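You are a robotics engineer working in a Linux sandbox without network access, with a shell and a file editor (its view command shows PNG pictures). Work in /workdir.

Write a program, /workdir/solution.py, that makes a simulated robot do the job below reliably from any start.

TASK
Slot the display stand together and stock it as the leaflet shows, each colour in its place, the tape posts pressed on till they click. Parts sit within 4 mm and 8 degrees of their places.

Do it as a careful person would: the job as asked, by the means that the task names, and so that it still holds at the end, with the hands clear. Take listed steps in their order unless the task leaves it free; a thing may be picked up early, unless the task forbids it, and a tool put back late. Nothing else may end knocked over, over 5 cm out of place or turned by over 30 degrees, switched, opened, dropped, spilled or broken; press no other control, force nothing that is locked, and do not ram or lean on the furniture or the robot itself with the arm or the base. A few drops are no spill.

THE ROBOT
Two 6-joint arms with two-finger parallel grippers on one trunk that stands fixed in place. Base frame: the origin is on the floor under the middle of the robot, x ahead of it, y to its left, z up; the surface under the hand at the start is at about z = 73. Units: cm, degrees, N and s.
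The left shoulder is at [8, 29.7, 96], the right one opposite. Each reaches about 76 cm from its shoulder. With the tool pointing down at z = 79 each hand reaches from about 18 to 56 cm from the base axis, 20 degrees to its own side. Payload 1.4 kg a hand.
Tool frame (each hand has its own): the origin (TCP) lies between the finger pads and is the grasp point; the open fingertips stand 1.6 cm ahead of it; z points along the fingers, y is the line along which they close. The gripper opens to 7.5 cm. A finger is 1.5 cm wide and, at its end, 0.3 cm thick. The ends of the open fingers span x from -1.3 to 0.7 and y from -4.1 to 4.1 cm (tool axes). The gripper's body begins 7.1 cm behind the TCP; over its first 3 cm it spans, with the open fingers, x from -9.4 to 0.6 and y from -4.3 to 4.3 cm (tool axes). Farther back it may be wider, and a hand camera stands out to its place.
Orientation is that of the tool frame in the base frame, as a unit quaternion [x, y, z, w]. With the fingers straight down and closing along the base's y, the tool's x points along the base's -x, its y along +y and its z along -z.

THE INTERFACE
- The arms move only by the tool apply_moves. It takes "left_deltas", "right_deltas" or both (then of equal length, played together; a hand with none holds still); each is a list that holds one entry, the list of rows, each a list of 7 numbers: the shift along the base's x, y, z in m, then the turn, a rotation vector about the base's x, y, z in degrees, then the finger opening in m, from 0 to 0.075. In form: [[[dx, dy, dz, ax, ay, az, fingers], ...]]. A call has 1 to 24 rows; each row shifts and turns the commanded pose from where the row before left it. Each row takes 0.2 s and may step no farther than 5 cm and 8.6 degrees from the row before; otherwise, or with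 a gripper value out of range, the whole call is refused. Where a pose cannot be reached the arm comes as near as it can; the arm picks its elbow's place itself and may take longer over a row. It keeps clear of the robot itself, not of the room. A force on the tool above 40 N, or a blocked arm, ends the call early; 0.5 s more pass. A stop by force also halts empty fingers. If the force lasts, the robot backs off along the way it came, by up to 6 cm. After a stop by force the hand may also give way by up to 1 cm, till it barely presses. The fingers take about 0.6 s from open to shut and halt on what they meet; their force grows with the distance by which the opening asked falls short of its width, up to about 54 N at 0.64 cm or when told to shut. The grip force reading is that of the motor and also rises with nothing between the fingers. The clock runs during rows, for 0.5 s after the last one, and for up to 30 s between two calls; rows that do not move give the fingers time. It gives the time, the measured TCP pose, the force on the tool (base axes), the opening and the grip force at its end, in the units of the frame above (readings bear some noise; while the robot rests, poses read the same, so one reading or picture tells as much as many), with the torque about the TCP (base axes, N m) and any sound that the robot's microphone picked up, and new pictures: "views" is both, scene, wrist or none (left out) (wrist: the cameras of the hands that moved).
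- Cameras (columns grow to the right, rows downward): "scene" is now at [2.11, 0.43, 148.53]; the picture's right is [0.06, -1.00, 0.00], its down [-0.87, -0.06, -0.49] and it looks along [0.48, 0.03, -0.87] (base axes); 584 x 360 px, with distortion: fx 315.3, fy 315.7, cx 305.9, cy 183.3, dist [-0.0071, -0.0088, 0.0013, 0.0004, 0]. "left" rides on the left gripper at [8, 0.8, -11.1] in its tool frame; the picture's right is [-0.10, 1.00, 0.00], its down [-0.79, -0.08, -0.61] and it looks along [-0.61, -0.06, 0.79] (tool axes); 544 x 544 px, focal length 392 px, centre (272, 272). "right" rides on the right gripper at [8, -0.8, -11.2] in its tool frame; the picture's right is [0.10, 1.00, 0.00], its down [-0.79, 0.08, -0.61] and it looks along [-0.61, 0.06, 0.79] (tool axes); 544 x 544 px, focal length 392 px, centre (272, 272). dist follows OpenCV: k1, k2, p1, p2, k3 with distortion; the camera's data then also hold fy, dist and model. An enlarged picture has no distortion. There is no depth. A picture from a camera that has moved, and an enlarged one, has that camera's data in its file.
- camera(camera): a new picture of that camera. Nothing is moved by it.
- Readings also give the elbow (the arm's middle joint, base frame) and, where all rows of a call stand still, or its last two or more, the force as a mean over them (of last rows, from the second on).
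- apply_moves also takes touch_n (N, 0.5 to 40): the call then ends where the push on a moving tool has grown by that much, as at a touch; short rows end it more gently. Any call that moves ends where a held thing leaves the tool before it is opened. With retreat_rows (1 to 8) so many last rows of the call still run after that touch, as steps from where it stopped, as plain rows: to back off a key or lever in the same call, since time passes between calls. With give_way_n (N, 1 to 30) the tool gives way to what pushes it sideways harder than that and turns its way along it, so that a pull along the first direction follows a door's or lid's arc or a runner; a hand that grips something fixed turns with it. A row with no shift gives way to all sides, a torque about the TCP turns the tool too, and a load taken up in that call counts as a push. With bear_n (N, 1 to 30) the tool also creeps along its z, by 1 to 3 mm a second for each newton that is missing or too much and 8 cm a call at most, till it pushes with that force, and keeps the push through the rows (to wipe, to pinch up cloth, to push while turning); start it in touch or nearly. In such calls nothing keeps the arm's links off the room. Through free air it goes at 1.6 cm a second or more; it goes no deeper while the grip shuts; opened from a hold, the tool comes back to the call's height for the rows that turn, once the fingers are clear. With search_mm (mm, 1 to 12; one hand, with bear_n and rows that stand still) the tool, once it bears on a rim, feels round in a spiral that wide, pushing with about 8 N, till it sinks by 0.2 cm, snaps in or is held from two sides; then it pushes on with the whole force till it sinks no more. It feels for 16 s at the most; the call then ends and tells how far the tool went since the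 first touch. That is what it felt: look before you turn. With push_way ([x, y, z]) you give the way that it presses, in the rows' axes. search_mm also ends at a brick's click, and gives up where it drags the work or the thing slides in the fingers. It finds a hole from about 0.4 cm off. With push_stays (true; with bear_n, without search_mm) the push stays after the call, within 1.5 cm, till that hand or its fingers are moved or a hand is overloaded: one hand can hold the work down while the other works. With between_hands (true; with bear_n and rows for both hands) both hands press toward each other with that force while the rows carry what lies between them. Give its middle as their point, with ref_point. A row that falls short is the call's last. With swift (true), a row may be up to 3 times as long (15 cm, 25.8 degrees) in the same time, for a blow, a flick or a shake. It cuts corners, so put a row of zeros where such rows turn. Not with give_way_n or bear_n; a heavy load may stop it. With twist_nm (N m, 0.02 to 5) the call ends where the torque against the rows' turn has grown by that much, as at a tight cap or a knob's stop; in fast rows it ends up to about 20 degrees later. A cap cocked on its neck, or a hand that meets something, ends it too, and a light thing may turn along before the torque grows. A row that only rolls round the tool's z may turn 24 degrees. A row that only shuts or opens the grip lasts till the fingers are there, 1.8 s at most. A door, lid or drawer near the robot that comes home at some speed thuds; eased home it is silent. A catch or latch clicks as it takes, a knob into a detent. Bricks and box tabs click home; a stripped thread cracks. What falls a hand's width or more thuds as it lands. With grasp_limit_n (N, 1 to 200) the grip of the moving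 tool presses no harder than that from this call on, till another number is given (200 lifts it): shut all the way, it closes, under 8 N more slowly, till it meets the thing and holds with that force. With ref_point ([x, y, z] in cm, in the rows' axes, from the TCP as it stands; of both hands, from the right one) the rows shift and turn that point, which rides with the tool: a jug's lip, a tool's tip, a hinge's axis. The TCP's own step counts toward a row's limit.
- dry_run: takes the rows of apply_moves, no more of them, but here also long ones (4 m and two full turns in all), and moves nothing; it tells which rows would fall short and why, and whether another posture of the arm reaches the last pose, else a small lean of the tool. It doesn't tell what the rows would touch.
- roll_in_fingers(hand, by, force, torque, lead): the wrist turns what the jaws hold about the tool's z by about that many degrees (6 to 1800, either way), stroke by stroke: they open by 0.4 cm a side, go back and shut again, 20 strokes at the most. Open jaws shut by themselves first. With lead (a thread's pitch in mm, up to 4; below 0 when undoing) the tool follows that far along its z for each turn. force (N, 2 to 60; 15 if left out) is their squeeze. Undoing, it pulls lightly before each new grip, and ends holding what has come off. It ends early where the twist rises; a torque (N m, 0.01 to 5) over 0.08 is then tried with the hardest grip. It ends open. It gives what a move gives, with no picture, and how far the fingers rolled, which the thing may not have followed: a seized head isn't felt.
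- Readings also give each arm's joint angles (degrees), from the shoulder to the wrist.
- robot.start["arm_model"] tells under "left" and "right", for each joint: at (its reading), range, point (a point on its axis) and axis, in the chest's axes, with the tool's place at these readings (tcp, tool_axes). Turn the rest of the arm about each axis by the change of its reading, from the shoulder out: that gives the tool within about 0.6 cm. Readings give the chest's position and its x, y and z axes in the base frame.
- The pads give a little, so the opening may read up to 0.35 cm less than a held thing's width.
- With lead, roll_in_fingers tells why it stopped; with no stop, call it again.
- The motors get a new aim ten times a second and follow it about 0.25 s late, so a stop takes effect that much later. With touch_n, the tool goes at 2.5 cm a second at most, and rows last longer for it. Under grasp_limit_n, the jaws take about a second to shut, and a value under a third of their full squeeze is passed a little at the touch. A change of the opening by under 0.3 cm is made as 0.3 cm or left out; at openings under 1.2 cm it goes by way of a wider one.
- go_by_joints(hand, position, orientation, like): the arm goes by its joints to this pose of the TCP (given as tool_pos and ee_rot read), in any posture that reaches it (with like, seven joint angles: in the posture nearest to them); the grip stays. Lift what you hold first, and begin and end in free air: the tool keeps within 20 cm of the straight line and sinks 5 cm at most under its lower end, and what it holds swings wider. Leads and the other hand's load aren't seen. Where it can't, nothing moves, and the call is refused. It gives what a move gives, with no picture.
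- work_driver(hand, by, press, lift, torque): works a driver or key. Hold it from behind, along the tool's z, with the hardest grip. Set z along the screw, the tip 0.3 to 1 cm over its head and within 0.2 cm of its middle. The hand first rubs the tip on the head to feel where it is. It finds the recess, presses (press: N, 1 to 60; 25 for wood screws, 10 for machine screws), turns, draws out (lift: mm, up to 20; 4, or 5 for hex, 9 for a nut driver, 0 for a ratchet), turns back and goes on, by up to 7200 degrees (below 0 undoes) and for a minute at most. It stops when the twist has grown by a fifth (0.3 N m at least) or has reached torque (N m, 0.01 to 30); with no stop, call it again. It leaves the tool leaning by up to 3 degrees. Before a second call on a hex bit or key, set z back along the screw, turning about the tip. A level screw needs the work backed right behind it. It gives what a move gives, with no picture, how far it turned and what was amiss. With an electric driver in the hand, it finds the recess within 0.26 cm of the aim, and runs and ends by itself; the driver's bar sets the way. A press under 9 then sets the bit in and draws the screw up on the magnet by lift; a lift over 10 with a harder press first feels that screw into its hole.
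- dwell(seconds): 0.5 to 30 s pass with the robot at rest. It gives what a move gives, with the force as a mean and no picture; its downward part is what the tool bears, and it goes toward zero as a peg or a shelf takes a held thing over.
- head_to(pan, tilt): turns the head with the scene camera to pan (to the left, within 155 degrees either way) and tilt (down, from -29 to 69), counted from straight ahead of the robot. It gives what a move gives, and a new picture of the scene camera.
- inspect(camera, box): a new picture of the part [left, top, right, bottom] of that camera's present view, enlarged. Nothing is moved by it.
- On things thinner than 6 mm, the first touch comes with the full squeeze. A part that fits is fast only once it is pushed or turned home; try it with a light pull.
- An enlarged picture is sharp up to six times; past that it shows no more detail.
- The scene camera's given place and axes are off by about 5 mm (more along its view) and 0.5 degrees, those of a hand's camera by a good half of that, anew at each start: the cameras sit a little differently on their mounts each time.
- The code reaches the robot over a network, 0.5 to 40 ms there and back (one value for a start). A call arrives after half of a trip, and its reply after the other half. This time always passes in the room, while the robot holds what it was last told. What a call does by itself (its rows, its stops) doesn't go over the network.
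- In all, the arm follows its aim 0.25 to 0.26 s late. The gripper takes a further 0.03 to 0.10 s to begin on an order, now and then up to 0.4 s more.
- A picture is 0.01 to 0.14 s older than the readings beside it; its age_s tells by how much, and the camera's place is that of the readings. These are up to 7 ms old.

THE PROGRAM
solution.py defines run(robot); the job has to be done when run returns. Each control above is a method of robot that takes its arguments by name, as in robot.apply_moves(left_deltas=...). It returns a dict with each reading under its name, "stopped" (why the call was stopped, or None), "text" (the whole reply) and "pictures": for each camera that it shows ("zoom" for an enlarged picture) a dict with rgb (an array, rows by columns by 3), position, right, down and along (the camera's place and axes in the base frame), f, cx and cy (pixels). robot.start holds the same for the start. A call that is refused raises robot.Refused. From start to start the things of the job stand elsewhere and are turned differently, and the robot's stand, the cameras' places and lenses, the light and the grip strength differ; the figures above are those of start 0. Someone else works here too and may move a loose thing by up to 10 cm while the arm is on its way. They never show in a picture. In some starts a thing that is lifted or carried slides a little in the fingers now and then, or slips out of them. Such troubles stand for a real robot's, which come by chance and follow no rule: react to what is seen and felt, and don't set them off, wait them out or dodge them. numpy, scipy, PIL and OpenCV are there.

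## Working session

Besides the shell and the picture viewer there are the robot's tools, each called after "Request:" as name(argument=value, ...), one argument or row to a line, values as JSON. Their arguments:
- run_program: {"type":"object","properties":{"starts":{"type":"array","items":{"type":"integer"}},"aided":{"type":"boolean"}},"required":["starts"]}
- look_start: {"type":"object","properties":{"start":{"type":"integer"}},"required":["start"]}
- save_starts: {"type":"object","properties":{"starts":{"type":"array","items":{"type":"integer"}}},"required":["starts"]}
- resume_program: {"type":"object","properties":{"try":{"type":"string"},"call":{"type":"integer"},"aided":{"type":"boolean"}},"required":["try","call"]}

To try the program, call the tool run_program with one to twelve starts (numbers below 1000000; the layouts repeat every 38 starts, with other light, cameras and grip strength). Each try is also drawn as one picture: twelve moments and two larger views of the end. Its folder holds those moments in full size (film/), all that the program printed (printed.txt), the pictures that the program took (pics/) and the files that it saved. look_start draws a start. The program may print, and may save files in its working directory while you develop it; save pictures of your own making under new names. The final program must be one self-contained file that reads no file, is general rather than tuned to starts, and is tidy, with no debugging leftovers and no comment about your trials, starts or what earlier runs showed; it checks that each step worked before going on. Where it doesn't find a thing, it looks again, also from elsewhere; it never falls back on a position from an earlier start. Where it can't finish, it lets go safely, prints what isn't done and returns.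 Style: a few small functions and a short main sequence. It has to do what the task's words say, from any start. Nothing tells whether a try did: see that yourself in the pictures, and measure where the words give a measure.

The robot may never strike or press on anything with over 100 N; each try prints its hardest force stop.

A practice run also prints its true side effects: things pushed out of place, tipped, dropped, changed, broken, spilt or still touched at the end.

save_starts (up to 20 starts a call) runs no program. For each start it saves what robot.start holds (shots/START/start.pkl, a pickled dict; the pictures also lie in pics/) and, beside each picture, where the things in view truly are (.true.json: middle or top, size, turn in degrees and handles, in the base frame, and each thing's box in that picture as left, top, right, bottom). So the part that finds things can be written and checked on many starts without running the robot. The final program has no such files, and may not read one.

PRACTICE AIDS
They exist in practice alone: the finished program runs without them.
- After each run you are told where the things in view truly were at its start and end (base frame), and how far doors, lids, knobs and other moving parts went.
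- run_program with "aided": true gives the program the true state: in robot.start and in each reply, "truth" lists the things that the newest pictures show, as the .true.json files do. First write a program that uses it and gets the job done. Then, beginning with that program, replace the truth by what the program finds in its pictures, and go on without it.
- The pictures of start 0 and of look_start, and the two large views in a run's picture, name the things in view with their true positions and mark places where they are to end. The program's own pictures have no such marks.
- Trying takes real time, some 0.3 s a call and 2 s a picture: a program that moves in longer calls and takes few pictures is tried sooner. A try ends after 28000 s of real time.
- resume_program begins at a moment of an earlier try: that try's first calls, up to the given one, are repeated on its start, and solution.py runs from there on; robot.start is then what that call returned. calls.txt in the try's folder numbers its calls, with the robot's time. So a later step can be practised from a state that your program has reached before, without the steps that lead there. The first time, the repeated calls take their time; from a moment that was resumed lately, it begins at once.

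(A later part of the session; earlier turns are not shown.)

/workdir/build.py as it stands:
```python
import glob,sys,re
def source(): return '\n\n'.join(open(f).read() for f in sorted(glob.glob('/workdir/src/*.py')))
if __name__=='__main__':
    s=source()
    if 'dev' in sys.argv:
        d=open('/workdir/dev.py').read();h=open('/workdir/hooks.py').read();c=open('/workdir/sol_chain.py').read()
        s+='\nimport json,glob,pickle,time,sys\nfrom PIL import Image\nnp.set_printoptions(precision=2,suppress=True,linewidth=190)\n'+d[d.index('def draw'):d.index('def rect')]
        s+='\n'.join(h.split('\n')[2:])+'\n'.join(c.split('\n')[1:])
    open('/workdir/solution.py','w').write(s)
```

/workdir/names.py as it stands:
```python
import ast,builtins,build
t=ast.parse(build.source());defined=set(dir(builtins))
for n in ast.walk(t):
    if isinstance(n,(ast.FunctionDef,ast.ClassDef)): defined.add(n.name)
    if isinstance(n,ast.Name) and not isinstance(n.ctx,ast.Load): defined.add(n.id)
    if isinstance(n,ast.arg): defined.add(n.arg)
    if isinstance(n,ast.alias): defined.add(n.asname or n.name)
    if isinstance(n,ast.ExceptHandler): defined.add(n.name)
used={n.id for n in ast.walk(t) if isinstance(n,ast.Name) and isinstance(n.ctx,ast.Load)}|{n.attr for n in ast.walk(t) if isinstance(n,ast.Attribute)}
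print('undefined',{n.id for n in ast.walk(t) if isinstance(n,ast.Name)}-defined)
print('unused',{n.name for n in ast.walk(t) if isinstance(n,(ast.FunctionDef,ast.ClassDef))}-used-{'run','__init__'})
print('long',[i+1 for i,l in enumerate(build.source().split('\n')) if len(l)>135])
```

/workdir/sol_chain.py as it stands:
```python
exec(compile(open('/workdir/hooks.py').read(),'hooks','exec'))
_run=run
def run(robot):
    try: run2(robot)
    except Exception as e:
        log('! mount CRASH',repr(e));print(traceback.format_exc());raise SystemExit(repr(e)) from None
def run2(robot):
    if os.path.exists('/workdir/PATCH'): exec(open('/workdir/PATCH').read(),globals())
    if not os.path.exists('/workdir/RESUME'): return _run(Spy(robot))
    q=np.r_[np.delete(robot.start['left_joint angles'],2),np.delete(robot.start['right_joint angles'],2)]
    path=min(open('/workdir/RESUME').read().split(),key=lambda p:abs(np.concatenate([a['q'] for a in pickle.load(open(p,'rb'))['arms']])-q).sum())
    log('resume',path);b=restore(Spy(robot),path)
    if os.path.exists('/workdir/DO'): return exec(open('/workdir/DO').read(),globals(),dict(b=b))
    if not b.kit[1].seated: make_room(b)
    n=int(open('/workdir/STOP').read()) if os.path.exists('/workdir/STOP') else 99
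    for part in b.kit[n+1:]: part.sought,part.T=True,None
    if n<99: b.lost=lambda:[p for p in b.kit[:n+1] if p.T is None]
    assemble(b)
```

```bash
cd /workdir && python3 names.py; python3 build.py && cp solution.py bak/tidy_061.py && wc solution.py && sed -n 1,420p solution.py
```

```text
undefined set()
unused set()
long []
  1993  12922 100969 solution.py
import contextlib
import itertools

import cv2
import numpy as np
from scipy.sparse.csgraph import dijkstra
from scipy.spatial.distance import cdist
from scipy.spatial.transform import Rotation

cv2.setNumThreads(1)
X, Y, Z = np.eye(3)
RNG = np.random.default_rng(0)


# ---------------------------------------------------------------- poses

def rot(axis, degrees):
    return Rotation.from_rotvec(np.asarray(axis, float) * degrees, degrees=True).as_matrix()


def pose(p=(0, 0, 0), R=np.eye(3)):
    T = np.eye(4)
    T[:3, :3], T[:3, 3] = R, p
    return T


def inv(T):
    return pose(-T[:3, :3].T @ T[:3, 3], T[:3, :3].T)


def apply(T, points):
    return np.asarray(points, float) @ T[:3, :3].T + T[:3, 3]


def unit(v):
    return v / np.maximum(np.linalg.norm(v, axis=-1, keepdims=True), 1e-9)


def shifted(T, shift):
    return pose(T[:3, 3] + shift, T[:3, :3])


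def twist(step, pivot):
    """The motion that shifts pivot by step[:3] (cm) and turns about it by step[3:] (degrees)."""
    R = rot(step[3:], 1)
    return pose(pivot + step[:3] - R @ pivot, R)


def gap(A, B):
    """Shift and turn, in base axes, that lead from pose A to pose B."""
    return np.r_[B[:3, 3] - A[:3, 3], Rotation.from_matrix(B[:3, :3] @ A[:3, :3].T).as_rotvec(degrees=True)]


def yaw_of(T):
    return np.degrees(np.arctan2(T[1, 0], T[0, 0]))


def level_pose(T, z):
    return pose([*T[:2, 3], z], rot(Z, yaw_of(T)))


# ---------------------------------------------------------------- shapes and their edges

class Shape:
    """Points along a part's edges, with the two faces that meet there, and the solids that fill it."""

    def __init__(self, colour, spacing):
        self.tint, self.colour, self.spacing = colour, unit(np.array(colour, float)), spacing
        self.rows, self.boxes, self.rounds = np.zeros((0, 4, 3)), [], []

    def edge(self, a, b, face1, face2):
        length = np.linalg.norm(b - a)
        count = max(1, round(length / self.spacing * (1.5 if length < 4 else 1)))
        for share in (np.arange(count) + 0.5) / count:
            self.rows = np.r_[self.rows, [[a + share * (b - a), unit(b - a), face1, face2]]]

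    def rim(self, corners, face, hole=False):
        """The border of a flat face, or of a hole in it; the corners run anticlockwise about face."""
        corners = np.array(corners, float)
        for a, b in zip(corners, np.roll(corners, -1, 0)):
            self.edge(a, b, face, unit(np.cross(b - a, face)) * (-1 if hole else 1))

    def plate(self, corners, across):
        """A flat outline, anticlockwise about across, drawn out by that vector."""
        corners, face = np.array(corners, float), unit(across)
        self.rim(corners + across, face)
        self.rim(corners[::-1], -face)
        for a, b, c in zip(np.roll(corners, 1, 0), corners, np.roll(corners, -1, 0)):
            if np.cross(b - a, c - b) @ face > 0.7 * np.linalg.norm(b - a) * np.linalg.norm(c - b):
                self.edge(b, b + across, unit(np.cross(b - a, face)), unit(np.cross(c - b, face)))

    def block(self, half_x, half_y, low, high):
        self.plate(square(0, 0, half_x, half_y, low), Z * (high - low))
        self.boxes.append([(-half_x, -half_y, low), (half_x, half_y, high)])

    def lathe(self, x, profile):
        """A turned form round an upright axis; the profile's (radius, z) run with the solid on their left."""
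        profile = np.array(profile, float)
        faces = unit(np.diff(profile, axis=0)[:, ::-1] * [1, -1])
        for (radius, z), face1, face2 in zip(profile[1:], faces, faces[1:]):
            for angle in np.linspace(0, 360, max(12, round(11 * radius / self.spacing)), endpoint=False):
                plane = np.array([rot(Z, angle) @ X, Z])
                row = [x * X + (radius, z) @ plane, np.cross(Z, plane[0]), face1 @ plane, face2 @ plane]
                self.rows = np.r_[self.rows, [row]]
        self.rounds += [(x, 0, a[0], a[1], b[1]) for a, b in zip(profile, profile[1:]) if a[0] == b[0] and a[1] < b[1]]

    def seen_from(self, eye):
        """Edge points turned to the eye: place, direction, the way into the part, and whether both sides show it."""
        point, along, face1, face2 = self.rows.transpose(1, 0, 2)
        ray = unit(eye - point)
        shows1, shows2 = (face1 * ray).sum(1), (face2 * ray).sum(1)
        rows = np.c_[point, along, np.where((shows1 > shows2)[:, None], -face2, -face1),
                     np.minimum(shows1, shows2) > 0, face1 + face2][np.maximum(shows1, shows2) > 0.06]
        for x, y, radius, low, high in self.rounds:
            to = eye[:2] - [x, y]
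            spread = np.degrees(np.arccos(min(1, radius / np.linalg.norm(to))))
            for out in (rot(Z, s * spread) @ unit(np.r_[to, 0]) for s in (-1, 1)):
                for z in np.linspace(low + 0.15, high - 0.15, round(2 * (high - low) / self.spacing) + 1):
                    rows = np.r_[rows, [np.r_[[x, y, z] + radius * out, Z, -out, 0, out]]]
        return rows

    def hides(self, eye, points):
        ray, hidden = points - eye, np.zeros(len(points), bool)
        ray = np.where(abs(ray) < 1e-9, 1e-9, ray)
        for low, high in self.boxes:
            a, b = (low - eye) / ray, (high - eye) / ray
            hidden |= np.minimum(a, b).max(1).clip(0) < np.maximum(a, b).min(1).clip(max=1)
        for x, y, radius, low, high in self.rounds:
            off, flat = eye[:2] - [x, y], (ray[:, :2] ** 2).sum(1)
            mid = -(ray[:, :2] @ off) / flat
            half = np.sqrt(np.maximum(mid ** 2 - (off @ off - radius ** 2) / flat, 0))
            a, b = (low - eye[2]) / ray[:, 2], (high - eye[2]) / ray[:, 2]
            hidden |= np.maximum(mid - half, np.minimum(a, b)).clip(0) < np.minimum(mid + half, np.maximum(a, b)).clip(max=1)
        return hidden


def square(x, y, half_x, half_y, z):
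    return [(x - half_x, y - half_y, z), (x + half_x, y - half_y, z), (x + half_x, y + half_y, z), (x - half_x, y + half_y, z)]


DECK = Shape((40, 40, 40), 1)  # the robot's own deck, which hides the table's front from a hand camera above it
DECK.boxes = [[(-20, -44, 0), (17, 44, 85.7)]]


# ---------------------------------------------------------------- pictures and fitting

class View:
    """A picture with its camera: T holds the camera's right, down and along axes and its place."""

    def __init__(self, picture, gain=1.0):
        self.f, self.centre = picture["f"], np.array([picture["cx"], picture["cy"]]) - 0.5
        self.rgb = (picture["rgb"] * gain).astype(np.float32)
        if "dist" in picture:
            lens = np.array([[self.f, 0, self.centre[0]], [0, picture["fy"], self.centre[1]], [0, 0, 1]])
            plain = np.array([[self.f, 0, self.centre[0]], [0, self.f, self.centre[1]], [0, 0, 1]])
            self.rgb = cv2.undistort(self.rgb, lens, picture["dist"], None, plain)
        axes = np.array([picture[k] for k in ("right", "down", "along")]).T
        self.T = pose(picture["position"], Rotation.from_matrix(axes).as_matrix())
        self.smooth = cv2.GaussianBlur(self.rgb, (0, 0), 0.8)
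        self.free = np.zeros(self.rgb.shape[:2], np.uint8)
        self.free[3:-3, 3:-3] = 1

    def pixels(self, points):
        local = apply(inv(self.T), points)
        return self.centre + self.f * local[..., :2] / np.maximum(local[..., 2:], 0.5)

    def on_level(self, pixel, z):
        """The point at height z that shows at this pixel."""
        ray = self.T[:3, :3] @ np.r_[(np.asarray(pixel) - self.centre) / self.f, 1]
        return self.T[:3, 3] + ray * (z - self.T[2, 3]) / ray[2]

    def sample(self, image, pixels):
        pixels = pixels.astype(np.float32)
        return cv2.remap(image, pixels[..., 0], pixels[..., 1], cv2.INTER_LINEAR)

    def cover(self, points, margin):
        """Leave out the part of the picture that a convex solid with these corners hides."""
        hull = cv2.convexHull(self.pixels(points).clip(-4000, 4000).astype(np.int32))
        cv2.fillConvexPoly(self.free, hull, 0)
        cv2.polylines(self.free, [hull], True, 0, 2 * margin)


def visible_edges(view, bodies, others):
    """The bodies' edge points that should show in the view, in base axes, with their colours and bodies' numbers."""
    eye, found = view.T[:3, 3], []
    for number, (shape, T) in enumerate(bodies):
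        rows = shape.seen_from(apply(inv(T), eye))
        R = T[:3, :3].T
        found.append(np.c_[apply(T, rows[:, :3]), rows[:, 3:6] @ R, rows[:, 6:9] @ R, rows[:, 9],
                           rows[:, 10:] @ R, np.tile([*shape.colour, number], (len(rows), 1))])
    rows = np.concatenate(found)
    rows = rows[apply(inv(view.T), rows[:, :3])[:, 2] > 3]
    if len(rows):
        rows = rows[view.sample(view.free, view.pixels(rows[None, :, :3]))[0] > 0]
    for shape, T in list(bodies) + list(others) + [(DECK, np.eye(4))]:
        rows = rows[~shape.hides(apply(inv(T), eye), apply(inv(T), rows[:, :3] + 0.06 * rows[:, 10:13]))]
    return rows


def edge_normals(view, rows):
    """Each edge point's pixel, the ways along and across the edge, and the pixels across for a cm along each axis."""
    point = rows[:, :3]
    at = view.pixels(point)
    along = unit(view.pixels(point + 0.01 * rows[:, 3:6]) - at)
    across = along[:, ::-1] * [1, -1]
    across *= np.where(((view.pixels(point + 0.01 * rows[:, 6:9]) - at) * across).sum(1) < 0, -1, 1)[:, None]
    push = np.stack([((view.pixels(point + 0.01 * axis) - at) * across).sum(1) * 100 for axis in (X, Y, Z)], 1)
    return at, along, across, push


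def edge_search(view, rows, reach):
    """Looks across each expected edge. Gives, for each pixel of the way, the worth and the offset of an edge there."""
    at, along, across, _ = edge_normals(view, rows)
    steps = np.arange(-reach - 3, reach + 4)
    line = at[:, None] + steps[:, None] * across[:, None]
    left, mid, right = (view.sample(view.smooth, line + s * along[:, None]) for s in (-1.5, 0, 1.5))
    colour = (left + mid + right) / 3
    change = np.linalg.norm(colour[:, 2:] - colour[:, :-2], axis=2)
    before, peak, after = change[:, 1:-3], change[:, 2:-2], change[:, 3:-1]
    askew = np.linalg.norm(left - right, axis=2)[:, 3:-3] / 1.5
    contrast = peak / (np.linalg.norm(colour[:, 3:-3], axis=2) + 40)
    worth = ((peak > before) & (peak >= after)) * contrast ** 2 / (contrast ** 2 + 0.05 ** 2)
    worth *= np.exp(-(askew / (0.55 * peak + 1e-6)) ** 2) * (peak > 4)
    alike = np.exp(-(1 - (unit(colour) * rows[:, None, 13:16]).sum(2)) / 0.018)
    worth *= 0.2 + 0.8 * alike[:, 6:] * np.where(rows[:, 9:10] > 0, np.sqrt(alike[:, :-6]), 1)
    worth *= view.sample(view.free, line[:, 3:-3])
    offset = steps[3:-3] + 0.5 * (before - after) / np.minimum(before - 2 * peak + after, -1e-6)
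    return worth.astype(np.float32), np.where(worth > 0, offset, 0).astype(np.float32)


def settle(slope, worth, offset, guesses, widths, start):
    """Draws each guess to the edges near it, with a narrowing window. Gives guesses, scores and information."""
    reach, index = worth.shape[1] // 2, np.arange(len(slope))
    share = min(1, 12 * max(slope.shape[1], 5) / len(slope))
    for width in widths:
        kernel = np.exp(-0.5 * (np.arange(-int(3 * width), int(3 * width) + 1) / width) ** 2)[None].astype(np.float32)
        mass, moment = (cv2.filter2D(a, -1, kernel, borderType=cv2.BORDER_CONSTANT) for a in (worth, worth * offset))
        for _ in range(3):
            column = np.rint(guesses @ slope.T + reach).astype(int).clip(0, 2 * reach)
            near = mass[index, column].clip(0)
            weight = near / (near + 0.3) * share / (0.4 * width) ** 2
            facts = (weight[:, None] * slope.T) @ slope + np.eye(slope.shape[1])
            pull = (weight * moment[index, column] / (near + 1e-6)) @ slope - start
            guesses = np.linalg.solve(facts, pull[..., None])[..., 0]
    return guesses, near.clip(max=1).sum(1) * share - 0.35 * ((guesses + start) ** 2).sum(1), facts


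def best_guess(slope, worth, offset, start):
    """Tries many poses within the doubt and keeps the one that meets the most edges."""
    reach = worth.shape[1] // 2
    width = max(2.0, reach / 12)
    spread = cv2.GaussianBlur(worth, (6 * int(width) + 1, 1), width).clip(max=0.4 / width)
    guesses = RNG.normal(size=(2500, slope.shape[1])) * RNG.uniform(0.3, 1.4, (2500, 1)) - start
    some = RNG.permutation(len(slope))[:300]
    column = np.rint(guesses @ slope[some].T + reach).astype(int).clip(0, 2 * reach)
    guesses = np.r_[guesses[np.argsort(-spread[some, column].sum(1))[:50]], [0 * start]]
    guesses, scores, _ = settle(slope, worth, offset, guesses, np.geomspace(1.3 * width, 1.3, 4), start)
    return guesses[scores.argmax()]


class Play:
    """A way in which things may lie otherwise than thought: doubt holds a twist about pivot for each sigma."""

    def __init__(self, pivot, doubt, motion=np.eye(4)):
        self.pivot, self.doubt, self.spread = pivot, doubt, doubt @ doubt.T
        self.state = np.linalg.lstsq(doubt, gap(pose(pivot), motion @ pose(pivot)), rcond=None)[0]

    def motion(self):
        return twist(self.doubt @ self.state, self.pivot)

    def slope(self, points, push):
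        return np.c_[push, np.radians(np.cross(points - self.pivot, push))] @ self.doubt


def moved(T, plays):
    for play in plays:
        T = play.motion() @ T
    return T


class Fit:
    """Sets the plays so that the bodies, as (shape, pose, plays), lie on the views, as (view, pose, plays)."""

    def __init__(self, views, bodies, plays, others=()):
        self.views, self.bodies, self.plays, self.others = views, bodies, plays, others
        self.hits, self.owners = np.zeros(0, bool), np.zeros(0, int)
        for first in (True, False):
            for play in plays:
                self.search(play, first)
        for reach, widths in ((10, (2.0, 1.2)), (6, (1.0,)), (6, (1.0,))):
            self.refine(reach, widths)

    def expected(self):
        """For each view, the edges that should show in it, and the pixels by which each play moves them."""
        bodies = [(shape, moved(T, plays)) for shape, T, plays in self.bodies]
        for view, T, camera in self.views:
            view.T = moved(T, camera)
            rows = visible_edges(view, bodies, self.others)
            if len(rows) > 3:
                push, owner = edge_normals(view, rows)[3], rows[:, -1].astype(int)
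                signs = [np.array([(play in plays) - (play in camera) for _, _, plays in self.bodies]) for play in self.plays]
                yield view, rows, [play.slope(rows[:, :3], push) * sign[owner, None] for play, sign in zip(self.plays, signs)]

    def search(self, play, first):
        """Searches one play widely; the first time by those edges only that the later plays move less."""
        number, seen = self.plays.index(play), []
        for view, rows, slopes in self.expected():
            sizes = [np.linalg.norm(slope, axis=1) for slope in slopes[number:None if first else number + 1]]
            use = sizes[0] > 0.8 * np.max(sizes, 0)
            if use.any():
                seen.append((view, rows[use], slopes[number][use]))
        if sum(len(rows) for _, rows, _ in seen) >= 12:
            slope = np.concatenate([slope for _, _, slope in seen])
            reach = int(np.clip(np.percentile(np.linalg.norm(slope, axis=1), 85) * (3 if first else 1.5), 10, 110))
            worth, offset = map(np.concatenate, zip(*(edge_search(view, rows, reach) for view, rows, _ in seen)))
            play.state = play.state + best_guess(slope, worth, offset, play.state)

    def refine(self, reach, widths):
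        found = [(np.hstack(slopes), *edge_search(view, rows, reach), rows[:, -1],
                  view.f / np.linalg.norm(rows[:, :3] - view.T[:3, 3], axis=1)) for view, rows, slopes in self.expected()]
        if found:
            slope, worth, offset, self.owners, scale = map(np.concatenate, zip(*found))
            state = np.concatenate([play.state for play in self.plays])
            step, _, facts = settle(slope, worth, offset, 0 * state[None], widths, state)
            near = abs(offset - (slope @ step[0])[:, None]) < (0.06 * scale).clip(1.3)[:, None]
            self.hits = (worth * near).max(1) > 0.25
            ends, spread = np.cumsum([len(play.state) for play in self.plays]), np.linalg.inv(facts[0])
            for play, end in zip(self.plays, ends):
                own = slice(end - len(play.state), end)
                play.state, play.spread = play.state + step[0, own], play.doubt @ spread[own, own] @ play.doubt.T

    def match(self, *numbers):
        """The share of the expected edges that were found, of these bodies or of all."""
        hits = self.hits[np.isin(self.owners, numbers)] if numbers else self.hits
        return hits.sum() / max(len(hits), 20)


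def locate(views, bodies, pivot, doubt, others=()):
    """Lays bodies that move as one on the views. Gives their play and how well they match."""
    play = Play(pivot, doubt)
    fit = Fit([(view, view.T, []) for view in views], [(shape, T, [play]) for shape, T in bodies], [play], others)
    return play, fit.match()


def doubt(shift, turn):
    """Independent doubts about a pose: cm along and degrees about the base axes."""
    sigma = np.r_[np.ones(3) * shift, np.ones(3) * turn]
    return np.diag(sigma)[:, sigma > 0]


# ---------------------------------------------------------------- the arm's kinematics

LOWEST = np.array([-146, -86, 4, -86.5, 4, -116.5])
HIGHEST = np.array([171, 116, 156, 86.5, 176, 116.5])
STIFFNESS = np.array([80, 80, 80, 10, 10, 10.0])  # N m per radian
WRIST_TO_TCP = np.array([4.4, 0, 16.63])


def turn(index, degrees):
    """The rotation about base axis number index."""
    c, s, R = np.cos(np.radians(degrees)), np.sin(np.radians(degrees)), np.eye(3)
    a, b = (index + 1) % 3, (index + 2) % 3
    R[a, a], R[a, b], R[b, a], R[b, b] = c, -s, s, c
    return R


def chain(side, q):
    """Tool pose, and a point on and the axis of each joint. side is 1 for the left arm, -1 for the right."""
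    p, R, points, axes = np.array([6, 30.0 * side, 96]), np.eye(3), [], []
    links = ((2, 0, 0), (0, 0, 26.4), (-6, 0, 24.5), (0, 0, 7.4), (0, 0, 0), (0, 0, 0))
    for angle, index, sign, link in zip(q, (2, 1, 1, 1, 0, 1), (-side, 1, 1, 1, -side, 1), links):
        points.append(p)
        axes.append(sign * R[:, index])
        R = R @ turn(index, sign * angle)
        p = p + R @ link
    R = R @ turn(0, 90 * side)
    return pose(p + R @ WRIST_TO_TCP, R), np.array(points), np.array(axes)


def jacobian(side, q):
    """Shift (cm) and turn (degrees) of the tool for a degree of each joint."""
    T, points, axes = chain(side, q)
    return np.c_[np.radians(np.cross(axes, T[:3, 3] - points)), axes].T


def joints_for(side, T):
    """Joint angles for a tool pose, and the degrees to spare to the nearest limit (below 0: out of reach)."""
    wrist = apply(T, -WRIST_TO_TCP) - [6, 30 * side, 96]
    yaw = np.degrees(np.arctan2(wrist[1], wrist[0]))
    M = turn(2, -yaw) @ T[:3, :3] @ turn(0, -90 * side)
    pitch = np.arctan2(-side * M[0, 1], -side * M[2, 1]) % (2 * np.pi)
    out, up = np.hypot(*wrist[:2]) - 2 - 7.4 * np.sin(pitch), wrist[2] - 7.4 * np.cos(pitch)
    upper, fore = 26.4, np.hypot(6, 24.5)
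    stretch = (out ** 2 + up ** 2 - upper ** 2 - fore ** 2) / (2 * upper * fore)
    bend = np.arccos(np.clip(stretch, -1, 1))
    shoulder = np.arctan2(out, up) - np.arctan2(fore * np.sin(bend), upper + fore * np.cos(bend))
    elbow = bend + np.arctan2(6, 24.5)
    q = np.r_[-side * yaw, np.degrees([shoulder, elbow, pitch - shoulder - elbow, np.arccos(np.clip(M[1, 1], -1, 1)),
                                       np.arctan2(-side * M[1, 0], side * M[1, 2])])]
    return q, min((q - LOWEST).min(), (HIGHEST - q).min(), np.degrees(bend) - 22 - 100 * max(0, stretch - 1))


def pointing(azimuth, lean):
    """Fingers down, then leant outward by lean toward azimuth; they close along a level line."""
    return turn(2, azimuth) @ turn(1, -lean) @ np.diag([-1.0, 1, -1])


# ---------------------------------------------------------------- the kit (cm; each part's origin is the middle of its underside)

TABLE = 73.0
MAT = np.array([90, 120, 95.0])  # all colours are given for a light in which the table's mat shows like this
WOOD = (188, 152, 92)
STOCK = ("roll", "jar", "stamp")
SMALL, UPRIGHT = ("post", *STOCK), ("side", "header")
TABS, STEPS = (-5.97, -0.67, 4.63), (3.91, 7.41, 10.91)


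def base_shape():
    shape = Shape(WOOD, 0.7)
    shape.block(10, 12, 0, 1.8)
```

```bash
cd /workdir && sed -n 420,900p solution.py
```

```text
    shape.block(10, 12, 0, 1.8)
    for y in (-9.5, 9.5):
        shape.rim(square(0, y, 7.04, 0.34, 1.8), Z, hole=True)
    return shape


def side_shape():
    shape = Shape(WOOD, 0.6)
    outline = [(-8.5, 1.26), (-6.95, 1.26), (-6.95, 0.15), (-6.8, 0), (6.8, 0), (6.95, 0.15), (6.95, 1.26), (9.62, 1.26),
               (9.62, 19.9), (8.84, 19.9), (8.84, 17.9), (8.16, 17.9), (8.16, 19.9), (7.37, 19.9), (7.37, STEPS[2])]
    shape.boxes = [[(-6.95, -0.3, 0), (6.95, 0.3, 1.3)], [(7.37, -0.3, 1.3), (9.62, 0.3, 19.9)]]
    for x, z, front, below in zip(TABS[::-1], STEPS[::-1], (2.05, -3.25, -8.5), STEPS[1::-1] + (None,)):
        outline += [(x + 1, z), (x + 1, z + 0.85), (x + 0.85, z + 1), (x - 0.85, z + 1), (x - 1, z + 0.85), (x - 1, z),
                    (front, z)] + [(front, below)] * bool(below)
        shape.boxes += [[(front, -0.3, 1.3), (7.37, 0.3, z)], [(x - 0.9, -0.3, z), (x + 0.9, 0.3, z + 1)]]
    shape.plate([(x, 0.3, z) for x, z in outline], -0.6 * Y)
    return shape


def header_shape(colour):
    shape = Shape(colour, 0.6)
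    half = [(9.15, 0), (9.15, 1.8), (9.85, 1.8), (9.85, 0), (11.5, 0), (11.5, 4.8), (11.27, 5.37), (10.7, 5.6)]
    shape.plate([(x, 0.3, z) for x, z in half + [(-x, z) for x, z in half[::-1]]], -0.6 * Y)
    shape.boxes = [[(-11.5, -0.3, 1.8), (11.5, 0.3, 5.6)], [(-9.15, -0.3, 0), (9.15, 0.3, 1.8)],
                   [(9.85, -0.3, 0), (11.5, 0.3, 1.8)], [(-11.5, -0.3, 0), (-9.85, 0.3, 1.8)]]
    return shape


def shelf_shape(colour, squares=(), pockets=(), pegs=()):
    shape = Shape(colour, 0.5)
    shape.block(11.5, 2.5, 0, 1)
    for x in (-9.5, 9.5):
        shape.rim(square(x, 0, 0.34, 1.05, 1), Z, hole=True)
    for x in squares:
        shape.rim(square(x, 0, 1.56, 1.56, 1), Z, hole=True)
    for x in pockets:
        shape.lathe(x, [(2, 1), (1.46, 1), (1.46, 0.4)])
    for x in pegs:
        shape.lathe(x, [(0, 1), (0.3, 1), (0.3, 1.93), (0, 1.93)])
    return shape


def round_shape(colour, *profiles):
    shape = Shape(colour, 0.35)
    for profile in profiles:
        shape.lathe(0, profile)
    return shape


def block_shape(colour, half_x, half_y, low, high):
    shape = Shape(colour, 0.35 if half_x < 2 else 1.0)
    shape.block(half_x, half_y, low, high)
    return shape


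POST = [[(0, 0), (1.38, 0), (1.38, 2.6), (1.18, 2.8), (0, 2.8)]]
ROLL = [[(1.55, 0), (2.1, 0), (2.1, 1.5), (1.55, 1.5), (1.55, 0)]]
JAR = [[(0, 0.03), (1.385, 0.03), (1.385, 2.8)], [(0, 2.8), (1.36, 2.8), (1.36, 3.73), (0, 3.73)]]


class Part:
    """A piece of the kit: T is where it is, seat where it belongs on the base, period the turn that leaves it alike."""

    def __init__(self, name, shape, period, seat=(0, 0, 0), seat_yaw=0):
        self.name, self.kind, self.shape, self.period = name, name.split()[-1], shape, period
        self.seat, self.T = pose(seat, rot(Z, seat_yaw)), None
        self.seated = self.cleared = self.sought = False
        self.picks = self.tries = self.presses = 0
        self.failed = []  # the grasps that were given up, each with its arm's name
        self.weight = {"side": 0.9, "shelf": 0.6, "header": 0.45}.get(self.kind, 0.1)
        self.low, self.high = shape.rows[:, 0].min(0), shape.rows[:, 0].max(0)
        self.width = 2.16 if name == "base" else 2 * self.high[1]  # between the fingers; the base is taken beside a slot

    def body(self):
        return self.shape, self.T

    def middle(self):
        return apply(self.T, (self.low + self.high) / 2)


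def make_kit():
    """The parts in the order of the leaflet's steps."""
    thirds, quarters = (5.6, 0, -5.6), (6.6, 2.2, -2.2, -6.6)
    kit = [Part("base", base_shape(), 180)]
    kit += [Part(name + " side", side_shape(), 360, (0, y, 0.54)) for name, y in (("right", -9.5), ("left", 9.5))]
    kit += [Part("white shelf", shelf_shape((218, 226, 198), squares=thirds), 180, (TABS[0], 0, 4.45), 90),
            Part("pink shelf", shelf_shape((212, 131, 144), pockets=quarters), 180, (TABS[1], 0, 7.95), 90),
            Part("yellow shelf", shelf_shape((212, 187, 48), pegs=thirds), 180, (TABS[2], 0, 11.45), 90)]
    for name, y in zip(("left", "middle", "right"), thirds):
        kit.append(Part(name + " post", round_shape(WOOD, *POST), 0, (TABS[2], y, 12.45)))
    for (name, colour), y in zip({"teal": (58, 143, 126), "pink": (200, 128, 138), "purple": (108, 78, 140)}.items(), thirds):
        kit.append(Part(name + " roll", round_shape(colour, *ROLL), 0, (TABS[2], y, 12.45)))
    for (name, colour), y in zip({"red": (194, 72, 60), "gold": (208, 181, 74), "green": (82, 153, 78),
                                  "blue": (62, 108, 165)}.items(), quarters):
        kit.append(Part(name + " jar", round_shape(colour, *JAR), 0, (TABS[1], y, 8.35)))
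    for (name, colour), y in zip({"orange": (195, 125, 42), "black": (44, 48, 43), "teal": (52, 138, 120)}.items(), thirds):
        kit.append(Part(name + " stamp", block_shape(colour, 1.46, 1.46, 0.38, 2.33), 90, (TABS[0], y, 4.85)))
    return kit + [Part("header", header_shape((108, 70, 138)), 360, (8.5, 0, 16.64), -90)]


# ---------------------------------------------------------------- finding things on the table

CELL = 0.25
GRID = np.stack(np.meshgrid(np.arange(12, 90, CELL), np.arange(-64, 54, CELL), indexing="ij"), -1)


def cells(points):
    return tuple(np.rint((points[:, :2] - GRID[0, 0]) / CELL).astype(int).clip(0, np.array(GRID.shape[:2]) - 1).T)


def likeness(rgb, colour, light=0.5):
    off = np.log(rgb.clip(0) + 12) - np.log(np.array(colour) + 12.0)
    mean = off.mean(-1, keepdims=True)
    return np.exp(-((off - mean) ** 2).sum(-1) / 0.04 - (mean[..., 0] / light) ** 2)


def from_above(views, z):
    """The views laid out on the level z as a map over GRID; black where nothing shows."""
    points = np.dstack([GRID, np.full(GRID.shape[:2], z)])
    total, weight = 0, 1e-6
    for view in views:
        pixels = view.pixels(points)
        shows = view.sample(view.free, pixels)[..., None].astype(np.float32)
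        total, weight = total + shows * view.sample(view.smooth, pixels), weight + shows
    return total / weight


def mat_gain(rgb):
    """What brings a picture that shows the mat to the usual light."""
    red, green, blue = rgb.reshape(-1, 3).T + 1.0
    mat = (green > 1.06 * red) & (green > 1.04 * blue) & (green < 1.7 * red) & (green > 35)
    return MAT / np.median(rgb.reshape(-1, 3)[mat], 0) if mat.mean() > 0.01 else np.ones(3)


def footprint(part, yaw, margin):
    reach = int((np.hypot(*part.high[:2]) + 1.5) / CELL)
    offsets = np.stack(np.meshgrid(*[np.arange(-reach, reach + 1) * CELL] * 2, indexing="ij"), -1) @ rot(Z, yaw)[:2, :2]
    if part.period == 0:
        radius = np.linalg.norm(offsets, axis=2)
        return ((radius < part.high[0] + margin) & (radius >= (part.kind == "roll") * (1.6 - margin))).astype(np.float32)
    return (abs(offsets) < part.high[:2] + margin).all(2).astype(np.float32)


def likely_poses(views, part, level, allowed, count):
    """Places where a patch of the part's colour and size stands out."""
    alike = likeness(from_above(views, level + part.high[2] * (1 if part.kind != "header" else 0.8)), part.shape.tint)
    yaws = {0: [0], 90: [0, 22, 45, 67]}.get(part.period, np.arange(-40, 41, 4))
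    scores = []
    for yaw in yaws:
        inside = footprint(part, yaw, 0)
        around = footprint(part, yaw, 1.4) - footprint(part, yaw, 0.5)
        scores.append(cv2.filter2D(alike.astype(np.float32), -1, inside / inside.sum() - 0.8 * around / around.sum()))
    best, found = np.max(scores, 0) * allowed, []
    while len(found) < count and best.max() > 0.06:
        cell = np.unravel_index(best.argmax(), best.shape)
        found.append((best[cell], pose(np.r_[GRID[cell], level], rot(Z, yaws[np.argmax([s[cell] for s in scores])]))))
        best[np.linalg.norm(GRID - GRID[cell], axis=2) < 2.5] = 0
    return found


def resting_doubt(part, shift, turn):
    return doubt([shift, shift, 0], [0, 0, turn if part.period else 0])


def find(views, part, others, mat):
    """The part's pose on the mat or in the rack, or None."""
    level, free, results = TABLE + 0.6 * (part.kind == "header"), mat.astype(float), []
    for other in others:
        local = apply(inv(other.T), np.dstack([GRID, np.full(GRID.shape[:2], other.T[2, 3])]))
        free[(abs(local[..., :2]) < other.high[:2] + 0.3).all(2)] = 0
    for score, T in likely_poses(views, part, level, free, 4):
        for turned in (T @ pose(R=rot(Z, yaw)) for yaw in ((0, 15, 30, 45, 60, 75) if part.period == 90 else (0,))):
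            if not results or score > 0.4 * results[0][0]:
                play, match = locate(views, [(part.shape, turned)], T[:3, 3],
                                     resting_doubt(part, 0.5, 6 if part.period == 90 else 2), [other.body() for other in others])
                results.append((score, match, play.motion() @ turned))
    score, match, T = max(results, key=lambda r: r[0] + 1.5 * r[1], default=(0, 0, None))
    return T if match > 0.5 else None


def bare_mat(views):
    """Maps over GRID of where the bare mat shows, and of the whole mat."""
    alike = likeness(from_above(views, TABLE), MAT, light=1.2)
    bare, surely = np.uint8(alike > 0.5), np.uint8(alike > 0.78)
    labels, sizes = cv2.connectedComponentsWithStats(cv2.morphologyEx(surely, cv2.MORPH_OPEN, np.ones((5, 5))))[1:3]
    covered = np.argwhere(np.isin(labels, 1 + np.nonzero(sizes[1:, -1] > 40 / CELL ** 2)[0]))
    return bare, cv2.fillConvexPoly(0 * bare, cv2.convexHull(covered[:, ::-1].astype(np.int32)), 1)


# ---------------------------------------------------------------- one arm, its hand and its camera

FINGER_END = np.array([-0.2, 0, 1.6])
RUN_UP = np.array([0.3, 0, -0.8, 0, 0, 0])  # the best way to come to rest: from above and from the front
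FRICTION = np.array([0.35, 1.35, 0.8, 0.8, 0.85, 0.75])  # degrees by which a moving joint trails its command
PLAY = np.diag([0.13, 0.13, 0.13, 0.3, 0.3, 0.3]) ** 2  # what the learnt offsets leave unexplained


class Trouble(Exception):
    """A step went otherwise than planned and has to be begun again."""


def corners(low, high):
    return np.array([(x, y, z) for x in (low[0], high[0]) for y in (low[1], high[1]) for z in (low[2], high[2])], float)


def hand_hulls(width):
    """Convex pieces of the gripper, in tool axes."""
    cuts = [corners((back, 0, z), (0.6, thick, z)) for back, thick, z in
            ((-0.95, 0.33, 1.62), (-3.3, 0.8, -1.2), (-6.3, 2.7, -4.4), (-9.4, 2.7, -7))]
    fingers = [(np.r_[a, b] + Y * width / 2) * [1, s, 1] for a, b in zip(cuts, cuts[1:]) for s in (-1, 1)]
    return fingers + [corners((-9.4, -6, -9), (0.7, 6, -6.6))]


class Arm:
    """Steers by joint angles, since friction and give act joint by joint, and learns how far the readings are off."""

    def __init__(self, robot, side):
        self.robot, self.side, self.name = robot, side, "left" if side > 0 else "right"
        self.sag, self.friction = np.zeros(6), FRICTION.copy()
        self.offsets, self.local = np.zeros(15), np.eye(4)
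        self.unsure = np.diag([0.7, 0.7, 0.7, 1.2, 1.2, 1.2, 0.2, 0.2, 0.2, 0.5, 0.5, 0.5, 0.6, 0.6, 0.3]) ** 2
        self.opening, self.gain, self.wrench, self.held, self.hold = 7.5, 1.0, np.zeros(6), None, None
        self.clicked, self.meant = False, None
        self.read(robot.start)
        self.aim, self.synced = self.q, False
        self.mount = inv(chain(side, self.q)[0]) @ View(robot.start["pictures"][self.name]).T

    def read(self, reply):
        """Joins the joint readings with the finer reading of the tool's pose."""
        q = np.delete(reply[self.name + "_joint angles"], 2)
        T = pose(reply[self.name + "_tool_pos"], Rotation.from_quat(reply[self.name + "_ee_rot"]).as_matrix())
        weight = np.array([60, 60, 60, 14, 14, 14.0])
        J = jacobian(self.side, q) * weight[:, None]
        self.q = q + np.linalg.solve(J.T @ J + 200 * np.eye(6), J.T @ (gap(chain(self.side, q)[0], T) * weight))
        self.width = reply[self.name + "_grip_width"]
        self.clicked |= any(line.startswith("heard") and ("snap" in line or "click" in line) for line in reply["text"].split("\n"))

    def effect(self, q):
        """How the offsets (of the joints, the tool and the shoulder) move the tool."""
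        return np.c_[jacobian(self.side, q), np.kron(np.eye(2), chain(self.side, q)[0][:3, :3]), np.eye(6)[:, :3]]

    def hand(self, q=None):
        """Where the tool truly is, as far as is known."""
        q = self.q if q is None else q
        T = chain(self.side, q)[0]
        return twist(self.effect(q) @ self.offsets, T[:3, 3]) @ T @ self.local

    def load(self):
        """What the hand holds, as a list of bodies."""
        return [(self.held.shape, self.hand() @ self.hold)] if self.held else []

    def clamped(self, hold):
        """The nearest hold that the pads allow: against the one that was meant, the part can only slide between them."""
        return twist(gap(np.eye(4), hold @ inv(self.meant)) * [1, 0, 1, 0, 1, 0], np.zeros(3)) @ self.meant

    def swing(self):
        """By how many degrees the held part has turned between the pads."""
        return gap(self.meant, self.hold)[4]

    def joints(self, T):
        q, spare = joints_for(self.side, T)
        for _ in range(2):
            q, spare = joints_for(self.side, T @ inv(self.hand(q)) @ chain(self.side, q)[0])
        if spare < -12:
            raise Trouble("out of reach")
        return q.clip(LOWEST, HIGHEST)

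    def bend(self, q, wrench=np.zeros(6)):
        """How far the command must lead the joints to carry the load and to bring this force (N) and torque (N cm) to bear."""
        load = np.r_[0, 0, self.held.weight if self.held else 0, 0, 0, 0]
        return np.degrees(jacobian(self.side, q).T @ ((wrench + load) * np.repeat([np.degrees(1), 1], 3)) / 100 / STIFFNESS)

    def lead(self, ways):
        """How far the command must lead joints that turn these ways (-1 to 1)."""
        return self.sag + ways * self.friction

    def aims(self, path, bends):
        """Commands that lead along a path of joint angles, ahead of it by the joints' friction."""
        path = np.r_[[self.q], path]
        ways = np.r_[path[1:2] - path[:1], np.diff(path, axis=0)] * (len(path) - 1)
        aims = (path + self.lead(np.sign(ways) * (abs(ways) > 0.1)) + bends).clip(LOWEST, HIGHEST)
        return np.r_[aims, aims[-1:]]

    def rows(self, aims):
        poses = [chain(self.side, q)[0] for q in np.r_[[self.aim], aims]]
        self.aim = aims[-1]
        return [[*(gap(A, B) * [0.01, 0.01, 0.01, 1, 1, 1]), self.opening / 100] for A, B in zip(poses, poses[1:])]

    def play(self, aims):
        """Sends joint commands, with as many rows between them as the limits of a row ask for."""
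        dense = []
        for a, b in zip(np.r_[[self.aim], aims], aims):
            step = gap(chain(self.side, a)[0], chain(self.side, b)[0])
            count = int(max(np.linalg.norm(step[:3]) / 4, np.linalg.norm(step[3:]) / 7.5)) + 1
            dense += list(np.linspace(a, b, count + 1)[1:])
        for first in range(0, len(dense), 24):
            try:
                reply = self.robot.apply_moves(**{self.name + "_deltas": [self.rows(dense[first:first + 24])]})
                self.read(reply)
                stop = reply["stopped"] or self.name + " hand out of reach" in reply["text"] and "out of reach"
            except self.robot.Refused as refusal:
                stop = str(refusal)
            if stop:
                self.aim, self.synced = self.q, False
                raise Trouble(stop)

    def follow(self, path, learn=True):
        """Goes along a path through free air, and learns the friction from where it ends."""
        start, self.wrench = self.q, np.zeros(6)
        way = path[-1] - (path[-2] if len(path) > 1 else start)
        self.play(self.aims(path, [self.bend(q) for q in np.r_[[start], path]]))
        ways = np.sign(way) * (abs(way) * len(path) > 0.1) * learn
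        most = np.where((self.q - start) * ways > 0.25, 0.7, 0.2) * abs(ways)
        missing = (0.6 * (path[-1] - self.q)).clip(-most, most)
        self.sag = self.sag + 0.6 * missing
        self.friction = (self.friction + 0.4 * missing * ways).clip(0.65 * FRICTION, 1.35 * FRICTION)

    def push(self, T, forces=(), rows=4, sway=()):
        """Works in touch: goes toward T, ever ready to sink, and brings forces to bear, each given with its point.

        Then come the further forces of sway, a list for each row.
        """
        down = np.linalg.solve(jacobian(self.side, self.q), np.r_[-Z, 0, 0, 0])
        lag = self.lead((down / 0.3).clip(-1, 1))
        goal, wrench = self.joints(T), self.wrench_of(forces)
        steps = list(zip(np.linspace(self.q, goal, rows + 1), np.linspace(self.wrench, wrench, rows + 1)))[1:]
        steps += [(goal, wrench + self.wrench_of(more)) for more in list(sway) + [()]]
        self.wrench = wrench
        self.play(np.clip([q + lag + self.bend(q, load) for q, load in steps], LOWEST, HIGHEST))

    def wrench_of(self, forces):
        return sum((np.r_[force, np.cross(point - self.hand()[:3, 3], force)] for point, force in forces), np.zeros(6))

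    def poise(self, T, point, scale, tries=16):
        """Comes to rest just over T, where a dip leads point (tool axes) to its place; scale weighs the miss.

        Each try is a run-up with all joints, so that friction is alike each time.
        """
        target, self.wrench = apply(T, point), np.zeros(6)
        way = self.dip_line(target)[0]
        goal = self.joints(shifted(T, -0.45 * way))
        J = jacobian(self.side, goal)
        ways = np.array(min(itertools.product((-1, 1), (1,), *[(-1, 1)] * 4),
                            key=lambda ways: np.linalg.norm((J @ ways - RUN_UP) * [1, 1, 0.5, 0.1, 0.1, 0.1])))
        for count in range(tries):
            aims = [goal - ways + self.lead(-ways)] * 2 + list(np.linspace(goal - ways, goal, 5) + self.lead(ways))
            self.play(np.clip(aims + aims[-1:] + self.bend(goal), LOWEST, HIGHEST))
            self.sag = self.sag + (goal - self.q).clip(-0.8, 0.8) / min(count + 1.2, 3)
            miss = apply(self.hand(), point) - target
            if np.linalg.norm((miss + miss[2] * way) @ scale) < 1 + count / 8:
                break

    def dip_line(self, place):
        """How a place on the hand moves, and how far the shoulder turns, for each cm that the shoulder alone lowers it."""
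        _, joints, axes = chain(self.side, self.q)
        way = np.cross(axes[1], place - joints[1])
        return way / -way[2], np.degrees(1 / -way[2])

    def dip(self, T, point, depth):
        """Lowers point (tool axes) to depth under its place at T, with the shoulder alone, which keeps it on a known line."""
        aims = np.tile((self.aim + self.q + self.sag + self.bend(self.q)) / 2, (5, 1))
        for count in range(3):
            place = apply(self.hand(), point)
            height = place[2] - apply(T, point)[2]
            if height > 0.08 or not count:
                aims[:, 1] = self.aim[1] + np.array([0, 1, 2, 3, 3]) / 3 * (height + depth) * self.dip_line(place)[1]
                self.play(aims.clip(LOWEST, HIGHEST))

    def line(self, T, step):
        start = self.hand()
        way = gap(start, T)
        count = int(max(np.linalg.norm(way[:3]) / step, np.linalg.norm(way[3:]) / (3 * step))) + 1
        return np.array([self.joints(twist(way * (k + 1) / count, start[:3, 3]) @ start) for k in range(count)])

    def go(self, T, step=0.8, learn=True):
        """Moves the tool straight to T, by step (cm) in each row."""
        self.follow(self.line(T, step), learn)

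    def reach(self, T, within=0.2):
        """Goes to T and makes up for what friction has left of the way."""
        for count in range(7):
            self.go(T)
            if np.linalg.norm(gap(self.hand(), T) * [1, 1, 0.7, 0.1, 0.1, 0.1]) < within * (1 + count / 4):
                return
        raise Trouble("the hand is held up")

    def jump(self, T):
        """Sets the commanded pose outright, since it isn't known at the start or after a stop."""
        with contextlib.suppress(self.robot.Refused):
            q, turned = joints_for(self.side, T)[0], Rotation.from_matrix(T[:3, :3]).as_quat()
            self.read(self.robot.go_by_joints(hand=self.name, position=T[:3, 3], orientation=turned, like=np.insert(q, 2, 0)))
            self.aim, self.sag, self.synced = q, np.zeros(6), True

    def grip(self, opening):
        self.opening = opening
        self.play(np.array([self.aim] * 3))

    def home(self):
        return pose([15, 54 * self.side, 98], pointing(70 * self.side, 10))

    def view(self, focus=None):
        """A picture of the hand camera with the gripper masked; enlarged round the points of focus."""
        T = self.hand()
        if focus is None:
            view = View(self.robot.camera(camera=self.name)["pictures"][self.name], self.gain)
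        else:
            view = View(self.robot.inspect(camera=self.name, box=self.box_round(focus))["pictures"]["zoom"], self.gain)
        view.T = T @ self.mount
        self.mask(view)
        return view

    def mask(self, view):
        for hull in hand_hulls(self.width + 0.15 * bool(self.held)):
            view.cover(apply(self.hand(), hull), int(view.f / 130))

    def box_round(self, points):
        local = apply(inv(self.hand() @ self.mount), points)
        pixels = (272 + 392 * local[:, :2] / local[:, 2:].clip(2)).clip(0, 544)
        half = np.clip(np.ptp(pixels, axis=0).max() / 2 + 32, 60, 272)
        middle = ((pixels.min(0) + pixels.max(0)) / 2).clip(half, 544 - half)
        return [int(v) for v in (*(middle - half), *(middle + half))]

    def doubt(self, slack=0.0):
        """How far the hand may be from where the readings put it, against things known to within slack (cm)."""
        A = self.effect(self.q)
        return 1.3 * np.linalg.cholesky(A @ self.unsure @ A.T + PLAY + np.diag(slack * np.repeat([1, 2], 3)) ** 2)

    def sight(self, views, bodies):
        """Tells from things whose places are known where the hand truly is, and learns the offsets from it."""
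        T, A = self.hand(), self.effect(self.q)
        play, match = locate(views, bodies, T[:3, 3], self.doubt())
        if match < 0.7:
            play, match = max((play, match), locate(views, bodies, T[:3, 3], self.doubt(0.6)), key=lambda found: found[1])
        if match < 0.45:
            return False
        true, self.local = inv(play.motion()) @ T, np.eye(4)
        gain = self.unsure @ A.T @ np.linalg.inv(A @ self.unsure @ A.T + PLAY + play.spread)
        self.offsets = self.offsets + gain @ gap(self.hand(), true)
        self.unsure = self.unsure - gain @ A @ self.unsure + 0.02 ** 2 * np.eye(15)
        self.local = inv(self.hand()) @ true
        for view in views:
            view.T = true @ self.mount
        return True

    def find_fingertips(self):
        """Sets the camera's place on the hand right by the open fingertips. Needs a plain background."""
        tips = np.array([(0.5, s * (self.width / 2 + 0.2), 1.55) for s in (-1, 1)])
        view, rays = self.view(apply(self.hand(), tips)), []
        view.T = self.mount
        for tip in tips:
            pixels = view.pixels(tip) + np.dstack(np.meshgrid(*[np.arange(-25, 25, 0.25) * view.f / 392] * 2))
            light = view.sample(view.rgb.max(2), pixels)
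            dark = np.percentile(light[-40:], 8)
            finger = (light < dark + 0.4 * (np.median(light[:40]) - dark)).astype(np.uint8)
            labels = cv2.connectedComponents(cv2.morphologyEx(finger, cv2.MORPH_OPEN, np.ones((5, 5))))[1]
            row, column = np.nonzero(labels == np.bincount(labels[-1], labels[-1] > 0).argmax())
            end = pixels[row, column][row <= row.min() + 8].mean(0)
            rays.append(self.mount[:3, :3] @ unit(np.r_[(end - view.centre) / view.f, 1]))
        reach, miss = np.linalg.lstsq(np.c_[-rays[0], rays[1]], tips[1] - tips[0], rcond=None)[:2]
        place = tips.mean(0) - (reach[:, None] * rays).mean(0)
        if miss[0] > 0.12 ** 2 or np.linalg.norm(place - self.mount[:3, 3]) > 1.1:
            return False
        self.mount = pose(place, self.mount[:3, :3])
        return True


# ---------------------------------------------------------------- keeping clear

FINGER_BALLS = np.array([(0.4, 1.45, 0.15), (-0.8, 1.45, 0.15), (0.3, 0.1, 0.26), (-0.8, 0.1, 0.26), (-1.9, 0.1, 0.26),
                         (0.15, -1.3, 0.4), (-1.4, -1.3, 0.4), (-3, -1.3, 0.4), (-3.55, -2, 0.5), (-0.3, -2.8, 0.8),
                         (-2, -2.8, 0.8), (-4, -2.8, 0.75), (-4.85, -3.7, 0.8), (-0.8, -4.8, 1.3), (-3, -4.8, 1.3),
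                         (-5.4, -5, 1.3), (-8, -6.2, 1.3)])
BODY_BALLS = np.array([(x, y, -8.3, 2.0) for x in (-1.4, -4.4, -7.4) for y in (-2.6, 0, 2.6)]
                      + [(-4.4, 0, -12, 3.5), (-4.4, 0, -16.6, 3.8), (1.5, 0, -12.3, 1.5), (4.5, 0, -12.3, 1.3),
                         (8.3, 0, -12.2, 2.6)])


def arm_balls(side, q, width):
    """Balls (x, y, z, radius) that fill the forearm and the hand, with the fingers at one width or at several."""
    T, joints, _ = chain(side, q)
    x, z, radius = FINGER_BALLS.T
```

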